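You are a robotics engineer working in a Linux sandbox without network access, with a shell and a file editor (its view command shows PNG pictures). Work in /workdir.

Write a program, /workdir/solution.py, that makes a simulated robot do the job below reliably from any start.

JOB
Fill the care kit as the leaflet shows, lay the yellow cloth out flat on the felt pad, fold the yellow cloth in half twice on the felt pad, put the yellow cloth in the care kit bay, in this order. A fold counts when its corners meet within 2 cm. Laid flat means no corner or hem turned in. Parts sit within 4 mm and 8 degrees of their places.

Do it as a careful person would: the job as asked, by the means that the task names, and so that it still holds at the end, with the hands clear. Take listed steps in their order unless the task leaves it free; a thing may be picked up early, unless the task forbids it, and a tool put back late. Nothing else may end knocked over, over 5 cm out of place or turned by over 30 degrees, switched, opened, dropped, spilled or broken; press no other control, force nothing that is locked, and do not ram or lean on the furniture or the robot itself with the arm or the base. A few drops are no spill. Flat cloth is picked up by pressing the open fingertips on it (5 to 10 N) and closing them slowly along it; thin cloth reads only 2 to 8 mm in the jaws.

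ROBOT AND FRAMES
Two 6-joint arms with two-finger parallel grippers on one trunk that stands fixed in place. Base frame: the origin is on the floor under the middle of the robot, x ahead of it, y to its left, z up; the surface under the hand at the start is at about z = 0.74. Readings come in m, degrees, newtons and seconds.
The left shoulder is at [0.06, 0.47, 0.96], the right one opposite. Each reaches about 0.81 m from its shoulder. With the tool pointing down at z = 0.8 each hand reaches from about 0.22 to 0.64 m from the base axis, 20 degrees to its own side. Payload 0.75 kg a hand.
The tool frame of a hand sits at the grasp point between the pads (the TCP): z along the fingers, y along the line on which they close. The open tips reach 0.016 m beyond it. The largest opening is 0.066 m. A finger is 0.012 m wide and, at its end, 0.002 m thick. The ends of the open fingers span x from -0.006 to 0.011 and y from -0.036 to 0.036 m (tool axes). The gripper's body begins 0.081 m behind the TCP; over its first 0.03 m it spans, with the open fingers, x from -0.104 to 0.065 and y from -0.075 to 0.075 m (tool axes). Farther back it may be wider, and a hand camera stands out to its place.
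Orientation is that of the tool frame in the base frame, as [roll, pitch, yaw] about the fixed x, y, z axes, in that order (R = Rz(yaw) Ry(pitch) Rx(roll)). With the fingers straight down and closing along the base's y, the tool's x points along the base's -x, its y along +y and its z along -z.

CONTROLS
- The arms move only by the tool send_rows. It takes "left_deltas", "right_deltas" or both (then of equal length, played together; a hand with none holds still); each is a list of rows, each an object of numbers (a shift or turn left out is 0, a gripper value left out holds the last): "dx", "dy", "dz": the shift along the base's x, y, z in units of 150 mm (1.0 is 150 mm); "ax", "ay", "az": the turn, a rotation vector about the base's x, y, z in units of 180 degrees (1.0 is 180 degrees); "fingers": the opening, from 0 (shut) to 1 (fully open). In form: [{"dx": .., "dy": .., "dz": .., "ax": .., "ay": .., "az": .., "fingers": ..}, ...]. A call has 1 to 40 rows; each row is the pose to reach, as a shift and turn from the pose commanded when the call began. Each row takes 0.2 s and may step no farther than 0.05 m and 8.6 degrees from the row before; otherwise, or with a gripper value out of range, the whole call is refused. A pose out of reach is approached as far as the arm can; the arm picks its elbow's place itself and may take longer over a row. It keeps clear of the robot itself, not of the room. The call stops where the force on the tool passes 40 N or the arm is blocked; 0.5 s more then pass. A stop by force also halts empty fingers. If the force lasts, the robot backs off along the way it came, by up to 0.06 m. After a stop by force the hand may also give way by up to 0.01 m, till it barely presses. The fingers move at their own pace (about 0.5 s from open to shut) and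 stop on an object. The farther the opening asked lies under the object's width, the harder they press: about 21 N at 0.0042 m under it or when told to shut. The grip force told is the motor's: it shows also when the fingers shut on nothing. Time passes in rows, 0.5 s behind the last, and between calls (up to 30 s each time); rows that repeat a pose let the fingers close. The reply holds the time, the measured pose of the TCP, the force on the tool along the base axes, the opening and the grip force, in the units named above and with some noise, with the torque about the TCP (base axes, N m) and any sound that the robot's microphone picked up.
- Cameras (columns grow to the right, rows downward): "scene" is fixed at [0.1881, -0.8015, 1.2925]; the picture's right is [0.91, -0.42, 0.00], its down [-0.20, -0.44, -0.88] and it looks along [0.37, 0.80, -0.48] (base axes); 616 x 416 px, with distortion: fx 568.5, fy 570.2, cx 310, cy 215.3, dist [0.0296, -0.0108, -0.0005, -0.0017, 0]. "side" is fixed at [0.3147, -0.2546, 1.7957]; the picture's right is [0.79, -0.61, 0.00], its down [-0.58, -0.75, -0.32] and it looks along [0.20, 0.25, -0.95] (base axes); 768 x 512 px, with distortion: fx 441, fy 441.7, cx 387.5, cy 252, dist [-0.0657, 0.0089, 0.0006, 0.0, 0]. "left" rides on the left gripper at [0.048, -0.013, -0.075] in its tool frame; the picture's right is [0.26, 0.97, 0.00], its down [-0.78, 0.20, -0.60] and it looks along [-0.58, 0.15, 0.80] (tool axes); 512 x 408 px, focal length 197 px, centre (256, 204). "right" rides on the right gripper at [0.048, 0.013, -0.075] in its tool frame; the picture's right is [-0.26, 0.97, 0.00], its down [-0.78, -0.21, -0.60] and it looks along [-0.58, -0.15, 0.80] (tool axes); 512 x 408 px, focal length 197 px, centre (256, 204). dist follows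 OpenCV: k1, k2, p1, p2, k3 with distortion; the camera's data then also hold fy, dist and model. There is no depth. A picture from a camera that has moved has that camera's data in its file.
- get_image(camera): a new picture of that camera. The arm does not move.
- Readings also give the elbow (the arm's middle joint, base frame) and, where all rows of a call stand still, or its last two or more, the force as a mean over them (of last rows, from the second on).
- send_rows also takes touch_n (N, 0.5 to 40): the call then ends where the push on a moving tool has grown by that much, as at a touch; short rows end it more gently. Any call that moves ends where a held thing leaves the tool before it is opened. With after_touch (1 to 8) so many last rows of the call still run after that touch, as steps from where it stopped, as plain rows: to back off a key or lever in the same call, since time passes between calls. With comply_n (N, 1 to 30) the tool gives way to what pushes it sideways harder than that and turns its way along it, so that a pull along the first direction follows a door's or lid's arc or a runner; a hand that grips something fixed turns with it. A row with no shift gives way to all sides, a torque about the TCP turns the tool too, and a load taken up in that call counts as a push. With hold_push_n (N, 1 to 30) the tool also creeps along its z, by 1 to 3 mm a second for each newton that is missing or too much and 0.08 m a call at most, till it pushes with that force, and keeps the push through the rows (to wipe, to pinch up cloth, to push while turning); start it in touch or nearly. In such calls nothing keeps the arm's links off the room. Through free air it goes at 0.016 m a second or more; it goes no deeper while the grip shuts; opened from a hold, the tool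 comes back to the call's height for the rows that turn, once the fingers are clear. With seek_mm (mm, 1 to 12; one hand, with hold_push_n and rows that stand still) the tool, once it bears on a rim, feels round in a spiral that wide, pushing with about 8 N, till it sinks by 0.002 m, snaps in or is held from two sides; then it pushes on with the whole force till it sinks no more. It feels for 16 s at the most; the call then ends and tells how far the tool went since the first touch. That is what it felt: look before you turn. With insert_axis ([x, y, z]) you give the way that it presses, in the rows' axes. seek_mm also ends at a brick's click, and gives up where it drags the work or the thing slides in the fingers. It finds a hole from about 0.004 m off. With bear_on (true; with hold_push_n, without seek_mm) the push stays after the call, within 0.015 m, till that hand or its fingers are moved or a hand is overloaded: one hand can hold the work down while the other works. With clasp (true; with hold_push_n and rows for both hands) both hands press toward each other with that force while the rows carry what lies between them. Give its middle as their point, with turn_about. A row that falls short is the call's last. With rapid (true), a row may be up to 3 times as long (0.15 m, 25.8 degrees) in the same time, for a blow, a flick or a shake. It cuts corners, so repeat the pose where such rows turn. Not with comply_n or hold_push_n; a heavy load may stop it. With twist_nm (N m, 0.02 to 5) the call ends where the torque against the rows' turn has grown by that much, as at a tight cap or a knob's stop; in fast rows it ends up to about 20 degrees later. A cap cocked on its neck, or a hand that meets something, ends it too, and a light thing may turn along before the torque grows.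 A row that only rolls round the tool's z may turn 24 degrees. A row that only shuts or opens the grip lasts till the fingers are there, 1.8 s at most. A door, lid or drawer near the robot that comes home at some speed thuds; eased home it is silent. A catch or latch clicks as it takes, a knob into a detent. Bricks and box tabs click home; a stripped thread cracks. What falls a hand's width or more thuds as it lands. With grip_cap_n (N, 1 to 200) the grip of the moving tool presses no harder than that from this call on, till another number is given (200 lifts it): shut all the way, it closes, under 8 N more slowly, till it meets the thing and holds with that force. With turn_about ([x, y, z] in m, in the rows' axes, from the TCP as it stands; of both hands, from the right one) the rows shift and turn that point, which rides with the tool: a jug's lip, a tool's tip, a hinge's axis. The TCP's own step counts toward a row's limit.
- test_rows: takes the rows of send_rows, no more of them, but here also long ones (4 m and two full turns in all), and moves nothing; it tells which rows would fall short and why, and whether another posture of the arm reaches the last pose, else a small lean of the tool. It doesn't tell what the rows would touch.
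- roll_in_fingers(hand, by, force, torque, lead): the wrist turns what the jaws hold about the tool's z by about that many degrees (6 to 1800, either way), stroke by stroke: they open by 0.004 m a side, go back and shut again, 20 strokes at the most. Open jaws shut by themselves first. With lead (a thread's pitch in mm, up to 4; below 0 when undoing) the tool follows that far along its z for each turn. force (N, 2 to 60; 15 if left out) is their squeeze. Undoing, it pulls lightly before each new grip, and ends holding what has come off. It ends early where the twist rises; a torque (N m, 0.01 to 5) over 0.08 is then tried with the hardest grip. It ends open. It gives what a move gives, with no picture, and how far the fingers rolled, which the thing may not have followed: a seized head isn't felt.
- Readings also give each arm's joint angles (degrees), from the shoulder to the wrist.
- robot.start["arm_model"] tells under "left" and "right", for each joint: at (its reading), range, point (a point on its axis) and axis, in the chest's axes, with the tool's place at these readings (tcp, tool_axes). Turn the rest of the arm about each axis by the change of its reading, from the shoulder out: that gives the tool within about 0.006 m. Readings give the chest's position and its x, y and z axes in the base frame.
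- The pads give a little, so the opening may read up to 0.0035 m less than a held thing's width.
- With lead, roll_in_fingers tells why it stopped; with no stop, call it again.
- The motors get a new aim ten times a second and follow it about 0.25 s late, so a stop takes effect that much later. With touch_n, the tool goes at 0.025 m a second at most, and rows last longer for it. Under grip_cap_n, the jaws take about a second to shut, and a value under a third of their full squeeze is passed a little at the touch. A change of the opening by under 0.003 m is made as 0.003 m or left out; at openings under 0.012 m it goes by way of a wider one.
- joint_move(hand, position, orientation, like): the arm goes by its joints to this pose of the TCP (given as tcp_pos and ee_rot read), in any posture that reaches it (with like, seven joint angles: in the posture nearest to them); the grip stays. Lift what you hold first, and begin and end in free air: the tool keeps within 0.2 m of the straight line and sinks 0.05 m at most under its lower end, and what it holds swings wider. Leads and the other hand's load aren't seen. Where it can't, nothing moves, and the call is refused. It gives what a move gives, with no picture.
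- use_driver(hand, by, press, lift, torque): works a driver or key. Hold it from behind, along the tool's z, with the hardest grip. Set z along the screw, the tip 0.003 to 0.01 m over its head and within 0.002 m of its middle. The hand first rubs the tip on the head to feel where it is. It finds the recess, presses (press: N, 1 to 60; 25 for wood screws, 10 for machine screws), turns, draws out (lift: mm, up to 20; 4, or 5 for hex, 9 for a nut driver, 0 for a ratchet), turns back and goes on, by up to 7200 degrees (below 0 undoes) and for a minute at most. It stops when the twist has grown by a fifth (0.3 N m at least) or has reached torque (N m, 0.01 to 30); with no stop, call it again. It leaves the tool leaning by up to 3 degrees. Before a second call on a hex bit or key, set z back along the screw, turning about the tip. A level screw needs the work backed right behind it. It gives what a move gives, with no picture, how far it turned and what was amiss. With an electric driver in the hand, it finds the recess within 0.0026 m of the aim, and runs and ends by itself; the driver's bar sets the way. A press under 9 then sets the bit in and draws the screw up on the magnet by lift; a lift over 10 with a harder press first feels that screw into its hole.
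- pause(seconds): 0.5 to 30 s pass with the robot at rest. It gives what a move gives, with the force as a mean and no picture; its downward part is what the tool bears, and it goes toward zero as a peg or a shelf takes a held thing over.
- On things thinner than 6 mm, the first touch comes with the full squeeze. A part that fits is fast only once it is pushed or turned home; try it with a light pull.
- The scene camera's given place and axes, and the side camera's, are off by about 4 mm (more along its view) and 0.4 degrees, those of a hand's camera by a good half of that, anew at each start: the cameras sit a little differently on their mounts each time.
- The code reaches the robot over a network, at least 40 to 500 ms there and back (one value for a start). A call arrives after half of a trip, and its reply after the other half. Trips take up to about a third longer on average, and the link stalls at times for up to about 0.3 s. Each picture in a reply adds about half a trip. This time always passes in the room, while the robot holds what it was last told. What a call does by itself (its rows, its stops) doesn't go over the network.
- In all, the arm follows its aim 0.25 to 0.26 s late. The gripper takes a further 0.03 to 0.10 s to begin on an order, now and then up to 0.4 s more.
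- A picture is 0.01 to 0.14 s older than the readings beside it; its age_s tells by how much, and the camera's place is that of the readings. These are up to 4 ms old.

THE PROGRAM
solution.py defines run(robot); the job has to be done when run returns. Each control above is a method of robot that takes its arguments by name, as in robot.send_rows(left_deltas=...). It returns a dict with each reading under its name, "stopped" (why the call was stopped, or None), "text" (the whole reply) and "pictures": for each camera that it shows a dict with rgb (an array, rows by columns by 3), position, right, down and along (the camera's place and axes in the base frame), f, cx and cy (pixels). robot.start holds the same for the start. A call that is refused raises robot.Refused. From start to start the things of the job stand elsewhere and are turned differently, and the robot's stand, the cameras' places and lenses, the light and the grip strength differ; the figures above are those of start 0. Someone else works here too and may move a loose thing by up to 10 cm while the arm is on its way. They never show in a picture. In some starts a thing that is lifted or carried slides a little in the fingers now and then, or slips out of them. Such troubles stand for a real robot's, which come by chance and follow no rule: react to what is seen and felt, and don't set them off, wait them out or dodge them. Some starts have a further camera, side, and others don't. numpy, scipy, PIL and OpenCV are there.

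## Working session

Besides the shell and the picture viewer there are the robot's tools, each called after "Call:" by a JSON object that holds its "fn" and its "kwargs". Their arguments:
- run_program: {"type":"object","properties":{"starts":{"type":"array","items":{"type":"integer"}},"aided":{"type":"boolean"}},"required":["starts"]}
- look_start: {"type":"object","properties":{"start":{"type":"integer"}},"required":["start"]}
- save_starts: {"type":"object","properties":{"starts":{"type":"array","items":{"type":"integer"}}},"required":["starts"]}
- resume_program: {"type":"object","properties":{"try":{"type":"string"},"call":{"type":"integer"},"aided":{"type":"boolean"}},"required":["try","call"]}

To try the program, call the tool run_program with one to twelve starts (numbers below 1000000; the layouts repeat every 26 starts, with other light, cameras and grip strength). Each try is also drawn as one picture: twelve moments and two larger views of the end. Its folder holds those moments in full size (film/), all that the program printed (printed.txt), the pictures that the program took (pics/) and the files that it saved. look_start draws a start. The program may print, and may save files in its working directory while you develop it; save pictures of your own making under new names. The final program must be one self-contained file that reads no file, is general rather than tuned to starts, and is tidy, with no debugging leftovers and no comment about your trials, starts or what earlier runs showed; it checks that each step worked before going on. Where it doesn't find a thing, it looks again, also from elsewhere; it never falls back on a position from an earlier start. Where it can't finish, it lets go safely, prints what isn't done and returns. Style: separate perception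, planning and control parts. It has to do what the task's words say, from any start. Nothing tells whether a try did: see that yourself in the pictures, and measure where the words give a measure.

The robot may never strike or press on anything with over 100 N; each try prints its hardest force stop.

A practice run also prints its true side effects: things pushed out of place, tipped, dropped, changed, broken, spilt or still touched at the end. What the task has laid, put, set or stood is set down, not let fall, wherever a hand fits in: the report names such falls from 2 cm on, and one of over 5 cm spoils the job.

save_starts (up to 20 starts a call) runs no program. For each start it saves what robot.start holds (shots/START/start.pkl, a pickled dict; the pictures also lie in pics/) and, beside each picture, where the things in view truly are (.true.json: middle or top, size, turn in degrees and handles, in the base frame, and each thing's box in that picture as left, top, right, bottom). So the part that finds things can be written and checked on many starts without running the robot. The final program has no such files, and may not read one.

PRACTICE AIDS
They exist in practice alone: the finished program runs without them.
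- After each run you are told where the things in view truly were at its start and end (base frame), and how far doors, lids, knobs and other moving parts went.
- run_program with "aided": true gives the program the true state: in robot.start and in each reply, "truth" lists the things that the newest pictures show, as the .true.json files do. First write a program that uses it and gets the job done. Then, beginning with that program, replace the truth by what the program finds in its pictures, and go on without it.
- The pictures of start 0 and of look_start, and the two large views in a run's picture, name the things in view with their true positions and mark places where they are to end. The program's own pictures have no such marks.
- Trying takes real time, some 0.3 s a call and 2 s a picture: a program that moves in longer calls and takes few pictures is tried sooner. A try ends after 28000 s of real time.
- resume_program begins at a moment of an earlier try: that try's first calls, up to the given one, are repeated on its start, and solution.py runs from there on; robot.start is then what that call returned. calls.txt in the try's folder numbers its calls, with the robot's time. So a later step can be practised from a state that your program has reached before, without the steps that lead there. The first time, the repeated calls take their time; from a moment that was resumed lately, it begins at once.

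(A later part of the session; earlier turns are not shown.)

Call:
{"fn": "run_program", "kwargs": {"starts": [55,61,78,79,80,82,83,85,88,89,90,92], "aided": true}}

```text
start 55: the program ran to its end; ended at 709 s after 402 calls; force stops 0; side effects: none; picture: runs/136_start55/film.png
truly, at the start (base frame, m): care kit tray middle [0.575, 0.036, 0.753], turned -89.0 degrees; small oil bottle middle [0.692, -0.1, 0.783], turned -89.0 degrees; beeswax tin middle [0.664, -0.164, 0.752], turned -72.0 degrees; round wax dauber middle [0.494, -0.096, 0.776], turned -114.0 degrees; cork rubbing block middle [0.558, -0.234, 0.756], turned -62.0 degrees; cream filler stick middle [0.345, -0.166, 0.774], turned -97.0 degrees; orange filler stick middle [0.392, -0.121, 0.774], turned -97.0 degrees; red filler stick middle [0.387, -0.171, 0.774], turned -97.0 degrees; black filler stick middle [0.351, -0.116, 0.774], turned -97.0 degrees; yellow cloth middle [0.539, 0.39, 0.763], its own corners [[0.505, 0.379, 0.744], [0.56, 0.309, 0.744], [0.48, 0.36, 0.769], [0.612, 0.482, 0.748]], 20% lying open; felt pad top [0.555, 0.365, 0.743], turned -90.0 degrees; care kit bay top [0.521, 0.035, 0.746], turned -89.0 degrees; wax stick block middle [0.369, -0.143, 0.749], turned -97.0 degrees
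truly, at the end (base frame, m): care kit tray middle [0.575, 0.036, 0.753], turned -89.0 degrees; small oil bottle middle [0.692, -0.1, 0.783], turned -89.0 degrees; beeswax tin middle [0.664, -0.164, 0.752], turned -72.0 degrees; round wax dauber middle [0.494, -0.096, 0.776], turned -114.0 degrees; cork rubbing block middle [0.558, -0.234, 0.756], turned -62.0 degrees; cream filler stick middle [0.345, -0.166, 0.774], turned -97.0 degrees; orange filler stick middle [0.392, -0.121, 0.774], turned -97.0 degrees; red filler stick middle [0.387, -0.171, 0.774], turned -97.0 degrees; black filler stick middle [0.351, -0.116, 0.774], turned -97.0 degrees; yellow cloth middle [0.405, 0.348, 0.744], its own corners [[0.551, 0.221, 0.751], [0.513, 0.465, 0.744], [0.257, 0.472, 0.745], [0.285, 0.207, 0.742]], 96% lying open; felt pad top [0.555, 0.365, 0.743], turned -90.0 degrees; care kit bay top [0.521, 0.035, 0.746], turned -89.0 degrees; leaflet middle [0.856, 0.24, 0.873], turned -90.0 degrees; wax stick block middle [0.369, -0.143, 0.749], turned -97.0 degrees
missing False stage None False
time up
real 1508 sim 708.8 calls 402 pics 79

start 61: the program ran to its end; ended at 542 s after 287 calls; force stops 0; side effects: ck cloth is still touched; picture: runs/136_start61/film.png
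truly, at the start (base frame, m): care kit tray middle [0.492, 0.053, 0.753], turned -93.0 degrees; small oil bottle middle [0.648, -0.123, 0.783], turned -64.0 degrees; beeswax tin middle [0.634, -0.238, 0.752], turned -118.0 degrees; round wax dauber middle [0.506, -0.122, 0.776], turned -83.0 degrees; cork rubbing block middle [0.54, -0.239, 0.756], turned -57.0 degrees; cream filler stick middle [0.368, -0.146, 0.774], turned -93.0 degrees; orange filler stick middle [0.413, -0.099, 0.774], turned -93.0 degrees; red filler stick middle [0.41, -0.148, 0.774], turned -93.0 degrees; black filler stick middle [0.371, -0.096, 0.774], turned -93.0 degrees; yellow cloth middle [0.54, 0.39, 0.763], its own corners [[0.505, 0.379, 0.744], [0.56, 0.309, 0.744], [0.48, 0.36, 0.769], [0.612, 0.482, 0.748]], 20% lying open; felt pad top [0.555, 0.365, 0.743], turned -90.0 degrees; care kit bay top [0.438, 0.056, 0.746], turned -93.0 degrees; blue marking crayon middle [0.31, -0.97, 0.748], turned -90.0 degrees; orange pocket tape middle [0.248, -0.96, 0.753], turned -90.0 degrees; wax stick block middle [0.391, -0.122, 0.749], turned -93.0 degrees
truly, at the end (base frame, m): care kit tray middle [0.492, 0.053, 0.753], turned -93.0 degrees; small oil bottle middle [0.648, -0.123, 0.783], turned -64.0 degrees; beeswax tin middle [0.634, -0.238, 0.752], turned -118.0 degrees; round wax dauber middle [0.506, -0.122, 0.776], turned -83.0 degrees; cork rubbing block middle [0.54, -0.239, 0.756], turned -57.0 degrees; cream filler stick middle [0.368, -0.146, 0.774], turned -93.0 degrees; orange filler stick middle [0.413, -0.099, 0.774], turned -93.0 degrees; red filler stick middle [0.41, -0.148, 0.774], turned -93.0 degrees; black filler stick middle [0.371, -0.096, 0.774],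 turned -93.0 degrees; yellow cloth middle [0.279, 0.157, 0.788], its own corners [[0.193, 0.125, 0.754], [0.295, 0.007, 0.741], [0.196, 0.136, 0.741], [0.239, 0.262, 0.88]], 30% lying open; felt pad top [0.555, 0.365, 0.743], turned -90.0 degrees; care kit bay top [0.438, 0.056, 0.746], turned -93.0 degrees; wax stick block middle [0.391, -0.122, 0.749], turned -93.0 degrees
missing False stage None False
time up
real 1561 sim 542.3 calls 287 pics 45

start 78: the program ran to its end; ended at 1044 s after 609 calls; force stops 0; side effects: none; picture: runs/136_start78/film.png
truly, at the start (base frame, m): care kit tray middle [0.502, -0.112, 0.753], turned -95.0 degrees; small oil bottle middle [0.746, -0.207, 0.783], turned -114.0 degrees; beeswax tin middle [0.707, -0.354, 0.752], turned -89.0 degrees; round wax dauber middle [0.672, -0.287, 0.776], turned -94.0 degrees; cork rubbing block middle [0.629, -0.389, 0.756], turned -110.0 degrees; cream filler stick middle [0.456, -0.349, 0.774], turned -77.0 degrees; orange filler stick middle [0.485, -0.291, 0.774], turned -77.0 degrees; red filler stick middle [0.497, -0.34, 0.774], turned -77.0 degrees; black filler stick middle [0.444, -0.301, 0.774], turned -77.0 degrees; yellow cloth middle [0.539, 0.24, 0.763], its own corners [[0.505, 0.229, 0.744], [0.56, 0.159, 0.744], [0.48, 0.21, 0.769], [0.612, 0.332, 0.748]], 20% lying open; felt pad top [0.555, 0.215, 0.743], turned -90.0 degrees; care kit bay top [0.448, -0.107, 0.746], turned -95.0 degrees; wax stick block middle [0.47, -0.32, 0.749], turned -77.0 degrees
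truly, at the end (base frame, m): care kit tray middle [0.502, -0.111, 0.753], turned -96.0 degrees; small oil bottle middle [0.625, -0.062, 0.795], turned -82.0 degrees; beeswax tin middle [0.619, -0.121, 0.769], turned -72.0 degrees; round wax dauber middle [0.612, -0.182, 0.788], turned -86.0 degrees; cork rubbing block middle [0.56, -0.172, 0.768], turned -96.0 degrees; cream filler stick middle [0.578, -0.043, 0.78], turned -6.0 degrees; orange filler stick middle [0.576, -0.07, 0.78], turned -96.0 degrees; red filler stick middle [0.571, -0.098, 0.78], turned -96.0 degrees; black filler stick middle [0.442, -0.301, 0.774], turned -78.0 degrees; yellow cloth middle [0.539, 0.24, 0.763], its own corners [[0.505, 0.229, 0.744], [0.56, 0.159, 0.744], [0.48, 0.21, 0.769], [0.612, 0.332, 0.748]], 20% lying open; felt pad top [0.555, 0.215, 0.743], turned -90.0 degrees; care kit bay top [0.449, -0.105, 0.746], turned -96.0 degrees; wax stick block middle [0.468, -0.321, 0.749], turned -78.0 degrees; leaflet middle [0.859, 0.066, 0.873], turned -88.0 degrees
missing ['black filler stick'] stage None False
time up
real 1604 sim 1043.8 calls 609 pics 209

start 79: the program ran to its end; ended at 708 s after 405 calls; force stops 0; side effects: none; picture: runs/136_start79/film.png
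truly, at the start (base frame, m): care kit tray middle [0.507, -0.142, 0.753], turned -90.0 degrees; small oil bottle middle [0.735, -0.321, 0.783], turned -107.0 degrees; beeswax tin middle [0.68, -0.426, 0.752], turned -116.0 degrees; round wax dauber middle [0.59, -0.329, 0.776], turned -96.0 degrees; cork rubbing block middle [0.611, -0.442, 0.756], turned -103.0 degrees; cream filler stick middle [0.459, -0.397, 0.774], turned -86.0 degrees; orange filler stick middle [0.497, -0.344, 0.774], turned -86.0 degrees; red filler stick middle [0.501, -0.394, 0.774], turned -86.0 degrees; black filler stick middle [0.455, -0.347, 0.774], turned -86.0 degrees; yellow cloth middle [0.54, 0.19, 0.763], its own corners [[0.505, 0.179, 0.744], [0.56, 0.109, 0.744], [0.48, 0.16, 0.769], [0.612, 0.282, 0.748]], 20% lying open; felt pad top [0.555, 0.165, 0.743], turned -90.0 degrees; care kit bay top [0.453, -0.143, 0.746], turned -90.0 degrees
truly, at the end (base frame, m): care kit tray middle [0.507, -0.142, 0.753], turned -90.0 degrees; small oil bottle middle [0.735, -0.321, 0.783], turned -107.0 degrees; beeswax tin middle [0.68, -0.426, 0.752], turned -116.0 degrees; round wax dauber middle [0.59, -0.329, 0.776], turned -96.0 degrees; cork rubbing block middle [0.611, -0.442, 0.756], turned -103.0 degrees; cream filler stick middle [0.459, -0.397, 0.774], turned -86.0 degrees; orange filler stick middle [0.497, -0.344, 0.774], turned -86.0 degrees; red filler stick middle [0.501, -0.394, 0.774], turned -86.0 degrees; black filler stick middle [0.455, -0.347, 0.774], turned -86.0 degrees; yellow cloth middle [0.429, -0.173, 0.765], its own corners [[0.355, -0.212, 0.765], [0.383, -0.254, 0.767], [0.328, -0.153, 0.768], [0.397, -0.167, 0.761]], 27% lying open; felt pad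 top [0.555, 0.165, 0.743], turned -90.0 degrees; care kit bay top [0.453, -0.143, 0.746], turned -90.0 degrees
missing False stage None False
time up
real 1503 sim 708.1 calls 405 pics 96

start 80: the program ran to its end; ended at 1076 s after 577 calls; force stops 0; side effects: none; picture: runs/136_start80/film.png
truly, at the start (base frame, m): care kit tray middle [0.493, -0.066, 0.753], turned -86.0 degrees; small oil bottle middle [0.761, -0.21, 0.783], turned -106.0 degrees; beeswax tin middle [0.686, -0.246, 0.752], turned -94.0 degrees; round wax dauber middle [0.613, -0.239, 0.776], turned -73.0 degrees; cork rubbing block middle [0.578, -0.328, 0.756], turned -51.0 degrees; cream filler stick middle [0.425, -0.289, 0.774], turned -64.0 degrees; orange filler stick middle [0.44, -0.225, 0.774], turned -64.0 degrees; red filler stick middle [0.462, -0.27, 0.774], turned -64.0 degrees; black filler stick middle [0.403, -0.244, 0.774], turned -64.0 degrees; yellow cloth middle [0.54, 0.29, 0.763], its own corners [[0.505, 0.279, 0.744], [0.56, 0.209, 0.744], [0.48, 0.26, 0.769], [0.612, 0.382, 0.748]], 20% lying open; felt pad top [0.555, 0.265, 0.743], turned -90.0 degrees; care kit bay top [0.439, -0.07, 0.746], turned -86.0 degrees
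truly, at the end (base frame, m): care kit tray middle [0.491, -0.067, 0.753], turned -86.0 degrees; small oil bottle middle [0.603, 0.002, 0.795], turned -106.0 degrees; beeswax tin middle [0.606, -0.058, 0.769], turned -92.0 degrees; round wax dauber middle [0.61, -0.12, 0.788], turned -68.0 degrees; cork rubbing block middle [0.559, -0.12, 0.768], turned -85.0 degrees; cream filler stick middle [0.553, 0.011, 0.78], turned -86.0 degrees; orange filler stick middle [0.556, -0.016, 0.78], turned 4.0 degrees; red filler stick middle [0.558, -0.042, 0.78], turned 4.0 degrees; black filler stick middle [0.559, -0.069, 0.78], turned -176.0 degrees; yellow cloth middle [0.467, 0.291, 0.75], its own corners [[0.397, 0.349, 0.758], [0.413, 0.363, 0.744], [0.401, 0.342, 0.746], [0.409, 0.357, 0.759]], 25% lying open; felt pad top [0.555, 0.265, 0.743], turned -90.0 degrees; care kit bay top [0.437, -0.071, 0.746], turned -86.0 degrees; wax stick block middle [0.43, -0.259, 0.749], turned -64.0 degrees
missing [] stage 1 False
time up
real 1863 sim 1076.0 calls 577 pics 116

start 82: the program ran to its end; ended at 595 s after 340 calls; force stops 0; side effects: ck cloth is still touched; picture: runs/136_start82/film.png
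truly, at the start (base frame, m): care kit tray middle [0.479, -0.076, 0.753], turned -89.0 degrees; small oil bottle middle [0.715, -0.228, 0.783], turned -79.0 degrees; beeswax tin middle [0.737, -0.297, 0.752], turned -79.0 degrees; round wax dauber middle [0.702, -0.158, 0.776], turned -101.0 degrees; cork rubbing block middle [0.639, -0.268, 0.756], turned -125.0 degrees; cream filler stick middle [0.465, -0.304, 0.774], turned -91.0 degrees; orange filler stick middle [0.508, -0.255, 0.774], turned -91.0 degrees; red filler stick middle [0.507, -0.305, 0.774], turned -91.0 degrees; black filler stick middle [0.466, -0.254, 0.774], turned -91.0 degrees; yellow cloth middle [0.54, 0.29, 0.763], its own corners [[0.505, 0.279, 0.744], [0.56, 0.209, 0.744], [0.48, 0.26, 0.769], [0.612, 0.382, 0.748]], 20% lying open; felt pad top [0.555, 0.265, 0.743], turned -90.0 degrees; care kit bay top [0.425, -0.077, 0.746], turned -89.0 degrees; orange pocket tape middle [0.248, -1.06, 0.753], turned -90.0 degrees; blue marking crayon middle [0.31, -1.07, 0.748], turned -90.0 degrees
truly, at the end (base frame, m): care kit tray middle [0.479, -0.076, 0.753], turned -89.0 degrees; small oil bottle middle [0.715, -0.228, 0.783], turned -79.0 degrees; beeswax tin middle [0.737, -0.297, 0.752], turned -79.0 degrees; round wax dauber middle [0.702, -0.158, 0.776], turned -101.0 degrees; cork rubbing block middle [0.639, -0.268, 0.756], turned -125.0 degrees; cream filler stick middle [0.465, -0.304, 0.774], turned -91.0 degrees; orange filler stick middle [0.508, -0.255, 0.774], turned -91.0 degrees; red filler stick middle [0.507, -0.305, 0.774], turned -91.0 degrees; black filler stick middle [0.466, -0.254, 0.774], turned -91.0 degrees; yellow cloth middle [0.35, 0.221, 0.755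], its own corners [[0.441, 0.278, 0.787], [0.325, 0.341, 0.749], [0.305, 0.096, 0.788], [0.311, 0.087, 0.781]], 41% lying open; felt pad top [0.555, 0.265, 0.743], turned -90.0 degrees; care kit bay top [0.425, -0.077, 0.746], turned -89.0 degrees; wax stick block middle [0.487, -0.279, 0.749], turned -91.0 degrees; leaflet middle [0.848, 0.113, 0.873], turned -92.0 degrees
missing False stage None False
time up
real 1575 sim 595.2 calls 340 pics 54

start 83: the program ran to its end; ended at 758 s after 495 calls; force stops 0; side effects: none; picture: runs/136_start83/film.png
truly, at the start (base frame, m): care kit tray middle [0.518, -0.095, 0.753], turned -93.0 degrees; small oil bottle middle [0.682, -0.248, 0.783], turned -70.0 degrees; beeswax tin middle [0.628, -0.343, 0.752], turned -80.0 degrees; round wax dauber middle [0.541, -0.276, 0.776], turned -91.0 degrees; cork rubbing block middle [0.523, -0.351, 0.756], turned -86.0 degrees; cream filler stick middle [0.42, -0.332, 0.774], turned -96.0 degrees; orange filler stick middle [0.466, -0.286, 0.774], turned -96.0 degrees; red filler stick middle [0.461, -0.336, 0.774], turned -96.0 degrees; black filler stick middle [0.425, -0.282, 0.774], turned -96.0 degrees; yellow cloth middle [0.54, 0.24, 0.763], its own corners [[0.505, 0.229, 0.744], [0.56, 0.159, 0.744], [0.48, 0.21, 0.769], [0.612, 0.332, 0.748]], 20% lying open; felt pad top [0.555, 0.215, 0.743], turned -90.0 degrees; care kit bay top [0.464, -0.092, 0.746], turned -93.0 degrees
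truly, at the end (base frame, m): care kit tray middle [0.518, -0.095, 0.753], turned -93.0 degrees; small oil bottle middle [0.682, -0.248, 0.783], turned -70.0 degrees; beeswax tin middle [0.628, -0.343, 0.752], turned -80.0 degrees; round wax dauber middle [0.541, -0.276, 0.776], turned -91.0 degrees; cork rubbing block middle [0.523, -0.351, 0.756], turned -86.0 degrees; cream filler stick middle [0.42, -0.332, 0.774], turned -96.0 degrees; orange filler stick middle [0.466, -0.286, 0.774], turned -96.0 degrees; red filler stick middle [0.461, -0.336, 0.774], turned -96.0 degrees; black filler stick middle [0.425, -0.282, 0.774], turned -96.0 degrees; yellow cloth middle [0.421, -0.129, 0.768], its own corners [[0.336, -0.149, 0.772], [0.435, -0.219, 0.741], [0.368, -0.195, 0.775], [0.35, -0.15, 0.772]], 24% lying open; felt pad top [0.555, 0.215, 0.743], turned -90.0 degrees; care kit bay top [0.464, -0.093, 0.746], turned -93.0 degrees; wax stick block middle [0.443, -0.309, 0.749], turned -96.0 degrees
missing False stage None False
time up
real 1503 sim 758.3 calls 495 pics 127

start 85: the program ran to its end; ended at 870 s after 570 calls; force stops 1, the hardest at 40 N; side effects: none; picture: runs/136_start85/film.png
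truly, at the start (base frame, m): care kit tray middle [0.511, -0.157, 0.753], turned -86.0 degrees; small oil bottle middle [0.747, -0.333, 0.783], turned -66.0 degrees; beeswax tin middle [0.64, -0.425, 0.752], turned -60.0 degrees; round wax dauber middle [0.612, -0.349, 0.776], turned -91.0 degrees; cork rubbing block middle [0.552, -0.434, 0.756], turned -70.0 degrees; cream filler stick middle [0.438, -0.356, 0.774], turned -96.0 degrees; orange filler stick middle [0.485, -0.311, 0.774], turned -96.0 degrees; red filler stick middle [0.48, -0.36, 0.774], turned -96.0 degrees; black filler stick middle [0.443, -0.306, 0.774], turned -96.0 degrees; yellow cloth middle [0.539, 0.19, 0.763], its own corners [[0.505, 0.179, 0.744], [0.56, 0.109, 0.744], [0.48, 0.16, 0.769], [0.612, 0.282, 0.748]], 20% lying open; felt pad top [0.555, 0.165, 0.743], turned -90.0 degrees; care kit bay top [0.457, -0.16, 0.746], turned -86.0 degrees; wax stick block middle [0.462, -0.333, 0.749], turned -96.0 degrees
truly, at the end (base frame, m): care kit tray middle [0.511, -0.157, 0.753], turned -86.0 degrees; small oil bottle middle [0.622, -0.088, 0.795], turned -45.0 degrees; beeswax tin middle [0.627, -0.148, 0.769], turned -41.0 degrees; round wax dauber middle [0.629, -0.21, 0.788], turned -80.0 degrees; cork rubbing block middle [0.578, -0.208, 0.768], turned -87.0 degrees; cream filler stick middle [0.574, -0.079, 0.78], turned -177.0 degrees; orange filler stick middle [0.576, -0.106, 0.78], turned -87.0 degrees; red filler stick middle [0.577, -0.134, 0.78], turned -87.0 degrees; black filler stick middle [0.58, -0.159, 0.78], turned -86.0 degrees; yellow cloth middle [0.584, -0.199, 0.801], its own corners [[0.546, -0.2, 0.752], [0.543, -0.229, 0.754], [0.53, -0.193,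 0.747], [0.552, -0.183, 0.775]], 18% lying open; felt pad top [0.555, 0.165, 0.743], turned -90.0 degrees; care kit bay top [0.457, -0.16, 0.746], turned -86.0 degrees; wax stick block middle [0.458, -0.333, 0.749], turned -96.0 degrees
missing [] stage None False
time up
real 1757 sim 869.8 calls 570 pics 134

start 88: the program ran to its end; ended at 559 s after 308 calls; force stops 0; side effects: none; picture: runs/136_start88/film.png
truly, at the start (base frame, m): care kit tray middle [0.482, -0.046, 0.753], turned -92.0 degrees; small oil bottle middle [0.753, -0.198, 0.783], turned -123.0 degrees; beeswax tin middle [0.671, -0.272, 0.752], turned -58.0 degrees; round wax dauber middle [0.525, -0.186, 0.776], turned -69.0 degrees; cork rubbing block middle [0.596, -0.218, 0.756], turned -68.0 degrees; cream filler stick middle [0.421, -0.313, 0.774], turned -56.0 degrees; orange filler stick middle [0.428, -0.248, 0.774], turned -56.0 degrees; red filler stick middle [0.456, -0.289, 0.774], turned -56.0 degrees; black filler stick middle [0.393, -0.271, 0.774], turned -56.0 degrees; yellow cloth middle [0.54, 0.29, 0.763], its own corners [[0.505, 0.279, 0.744], [0.56, 0.209, 0.744], [0.48, 0.26, 0.769], [0.612, 0.382, 0.748]], 20% lying open; felt pad top [0.555, 0.265, 0.743], turned -90.0 degrees; care kit bay top [0.428, -0.044, 0.746], turned -92.0 degrees; wax stick block middle [0.424, -0.28, 0.749], turned -56.0 degrees
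truly, at the end (base frame, m): care kit tray middle [0.483, -0.043, 0.753], turned -94.0 degrees; small oil bottle middle [0.753, -0.198, 0.783], turned -123.0 degrees; beeswax tin middle [0.671, -0.272, 0.752], turned -58.0 degrees; round wax dauber middle [0.525, -0.186, 0.776], turned -69.0 degrees; cork rubbing block middle [0.596, -0.218, 0.756], turned -68.0 degrees; cream filler stick middle [0.421, -0.313, 0.774], turned -56.0 degrees; orange filler stick middle [0.428, -0.248, 0.774], turned -56.0 degrees; red filler stick middle [0.456, -0.289, 0.774], turned -56.0 degrees; black filler stick middle [0.393, -0.271, 0.774], turned -56.0 degrees; yellow cloth middle [0.566, 0.033, 0.766], its own corners [[0.64, -0.013, 0.742], [0.423, 0.059, 0.741], [0.506, 0.068, 0.741], [0.662, -0.024, 0.741]], 34% lying open; felt pad top [0.555, 0.265, 0.743], turned -90.0 degrees; care kit bay top [0.429, -0.039, 0.746], turned -94.0 degrees; leaflet middle [0.853, 0.089, 0.873], turned -89.0 degrees; wax stick block middle [0.424, -0.28, 0.749], turned -56.0 degrees
missing False stage None False
time up
real 1522 sim 559.4 calls 308 pics 44

start 89: the program ran to its end; ended at 661 s after 370 calls; force stops 1, the hardest at 49 N; side effects: ck cloth is still touched; picture: runs/136_start89/film.png
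truly, at the start (base frame, m): care kit tray middle [0.507, -0.124, 0.753], turned -88.0 degrees; small oil bottle middle [0.729, -0.256, 0.783], turned -68.0 degrees; beeswax tin middle [0.698, -0.339, 0.752], turned -65.0 degrees; round wax dauber middle [0.627, -0.285, 0.776], turned -69.0 degrees; cork rubbing block middle [0.563, -0.384, 0.756], turned -99.0 degrees; cream filler stick middle [0.447, -0.338, 0.774], turned -111.0 degrees; orange filler stick middle [0.504, -0.306, 0.774], turned -111.0 degrees; red filler stick middle [0.486, -0.353, 0.774], turned -111.0 degrees; black filler stick middle [0.464, -0.291, 0.774], turned -111.0 degrees; yellow cloth middle [0.54, 0.24, 0.763], its own corners [[0.505, 0.229, 0.744], [0.56, 0.159, 0.744], [0.48, 0.21, 0.769], [0.612, 0.332, 0.748]], 20% lying open; felt pad top [0.555, 0.215, 0.743], turned -90.0 degrees; care kit bay top [0.453, -0.126, 0.746], turned -88.0 degrees
truly, at the end (base frame, m): care kit tray middle [0.507, -0.124, 0.753], turned -88.0 degrees; small oil bottle middle [0.729, -0.256, 0.783], turned -68.0 degrees; beeswax tin middle [0.698, -0.339, 0.752], turned -65.0 degrees; round wax dauber middle [0.627, -0.285, 0.776], turned -69.0 degrees; cork rubbing block middle [0.563, -0.384, 0.756], turned -99.0 degrees; cream filler stick middle [0.447, -0.338, 0.774], turned -111.0 degrees; orange filler stick middle [0.504, -0.306, 0.774], turned -111.0 degrees; red filler stick middle [0.486, -0.353, 0.774], turned -111.0 degrees; black filler stick middle [0.464, -0.291, 0.774], turned -111.0 degrees; yellow cloth middle [0.367, 0.205, 0.754], its own corners [[0.32, 0.022, 0.778], [0.48, 0.174, 0.744], [0.308, 0.365, 0.741], [0.449, 0.201, 0.75]], 39% lying open; felt pad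 top [0.555, 0.215, 0.743], turned -90.0 degrees; care kit bay top [0.453, -0.126, 0.746], turned -88.0 degrees; wax stick block middle [0.475, -0.322, 0.749], turned -111.0 degrees; leaflet middle [0.861, 0.097, 0.873], turned -90.0 degrees
missing False stage None False
time up
real 1562 sim 660.6 calls 370 pics 63

start 90: the program ran to its end; ended at 595 s after 343 calls; force stops 0; side effects: none; picture: runs/136_start90/film.png
truly, at the start (base frame, m): care kit tray middle [0.557, -0.109, 0.753], turned -94.0 degrees; small oil bottle middle [0.772, -0.219, 0.783], turned -116.0 degrees; beeswax tin middle [0.733, -0.329, 0.752], turned -115.0 degrees; round wax dauber middle [0.597, -0.283, 0.776], turned -95.0 degrees; cork rubbing block middle [0.602, -0.34, 0.756], turned -79.0 degrees; cream filler stick middle [0.413, -0.336, 0.774], turned -93.0 degrees; orange filler stick middle [0.458, -0.288, 0.774], turned -93.0 degrees; red filler stick middle [0.455, -0.338, 0.774], turned -93.0 degrees; black filler stick middle [0.416, -0.286, 0.774], turned -93.0 degrees; yellow cloth middle [0.54, 0.24, 0.763], its own corners [[0.505, 0.229, 0.744], [0.56, 0.159, 0.744], [0.48, 0.21, 0.769], [0.612, 0.332, 0.748]], 20% lying open; felt pad top [0.555, 0.215, 0.743], turned -90.0 degrees; care kit bay top [0.503, -0.105, 0.746], turned -94.0 degrees
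truly, at the end (base frame, m): care kit tray middle [0.557, -0.109, 0.753], turned -94.0 degrees; small oil bottle middle [0.772, -0.219, 0.783], turned -116.0 degrees; beeswax tin middle [0.733, -0.329, 0.752], turned -115.0 degrees; round wax dauber middle [0.597, -0.283, 0.776], turned -95.0 degrees; cork rubbing block middle [0.602, -0.34, 0.756], turned -79.0 degrees; cream filler stick middle [0.413, -0.336, 0.774], turned -93.0 degrees; orange filler stick middle [0.458, -0.288, 0.774], turned -93.0 degrees; red filler stick middle [0.455, -0.338, 0.774], turned -93.0 degrees; black filler stick middle [0.416, -0.286, 0.774], turned -93.0 degrees; yellow cloth middle [0.511, 0.314, 0.745], its own corners [[0.649, 0.227, 0.744], [0.419, 0.143, 0.746], [0.342, 0.402, 0.746], [0.565, 0.449, 0.741]], 95% lying open; felt pad top [0.555, 0.215, 0.743], turned -90.0 degrees; care kit bay top [0.503, -0.105, 0.746], turned -94.0 degrees; wax stick block middle [0.435, -0.312, 0.749], turned -93.0 degrees
missing False stage None False
time up
real 1510 sim 594.5 calls 343 pics 57

start 92: the program ran to its end; ended at 1133 s after 725 calls; force stops 0; side effects: none; picture: runs/136_start92/film.png
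truly, at the start (base frame, m): care kit tray middle [0.489, -0.037, 0.753], turned -89.0 degrees; small oil bottle middle [0.729, -0.186, 0.783], turned -92.0 degrees; beeswax tin middle [0.642, -0.327, 0.752], turned -67.0 degrees; round wax dauber middle [0.582, -0.171, 0.776], turned -118.0 degrees; cork rubbing block middle [0.507, -0.312, 0.756], turned -100.0 degrees; cream filler stick middle [0.403, -0.302, 0.774], turned -77.0 degrees; orange filler stick middle [0.432, -0.243, 0.774], turned -77.0 degrees; red filler stick middle [0.444, -0.292, 0.774], turned -77.0 degrees; black filler stick middle [0.391, -0.253, 0.774], turned -77.0 degrees; yellow cloth middle [0.539, 0.29, 0.763], its own corners [[0.505, 0.279, 0.744], [0.56, 0.209, 0.744], [0.48, 0.26, 0.769], [0.612, 0.382, 0.748]], 20% lying open; felt pad top [0.555, 0.265, 0.743], turned -90.0 degrees; care kit bay top [0.435, -0.038, 0.746], turned -89.0 degrees
truly, at the end (base frame, m): care kit tray middle [0.489, -0.037, 0.753], turned -89.0 degrees; small oil bottle middle [0.604, 0.026, 0.795], turned -71.0 degrees; beeswax tin middle [0.604, -0.034, 0.769], turned -103.0 degrees; round wax dauber middle [0.605, -0.096, 0.788], turned -135.0 degrees; cork rubbing block middle [0.507, -0.312, 0.756], turned -100.0 degrees; cream filler stick middle [0.557, 0.037, 0.78], turned 1.0 degrees; orange filler stick middle [0.557, 0.011, 0.78], turned -89.0 degrees; red filler stick middle [0.557, -0.016, 0.78], turned 2.0 degrees; black filler stick middle [0.556, -0.044, 0.78], turned -179.0 degrees; yellow cloth middle [0.541, 0.289, 0.761], its own corners [[0.505, 0.28, 0.744], [0.56, 0.209, 0.744], [0.476, 0.276, 0.769], [0.613, 0.38, 0.745]], 20% lying open; felt pad top [0.555,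 0.265, 0.743], turned -90.0 degrees; care kit bay top [0.435, -0.038, 0.746], turned -89.0 degrees; wax stick block middle [0.416, -0.273, 0.749], turned -76.0 degrees; leaflet middle [0.857, 0.139, 0.873], turned -88.0 degrees
missing ['cork rubbing block'] stage None False
time up
real 1652 sim 1133.2 calls 725 pics 241
```

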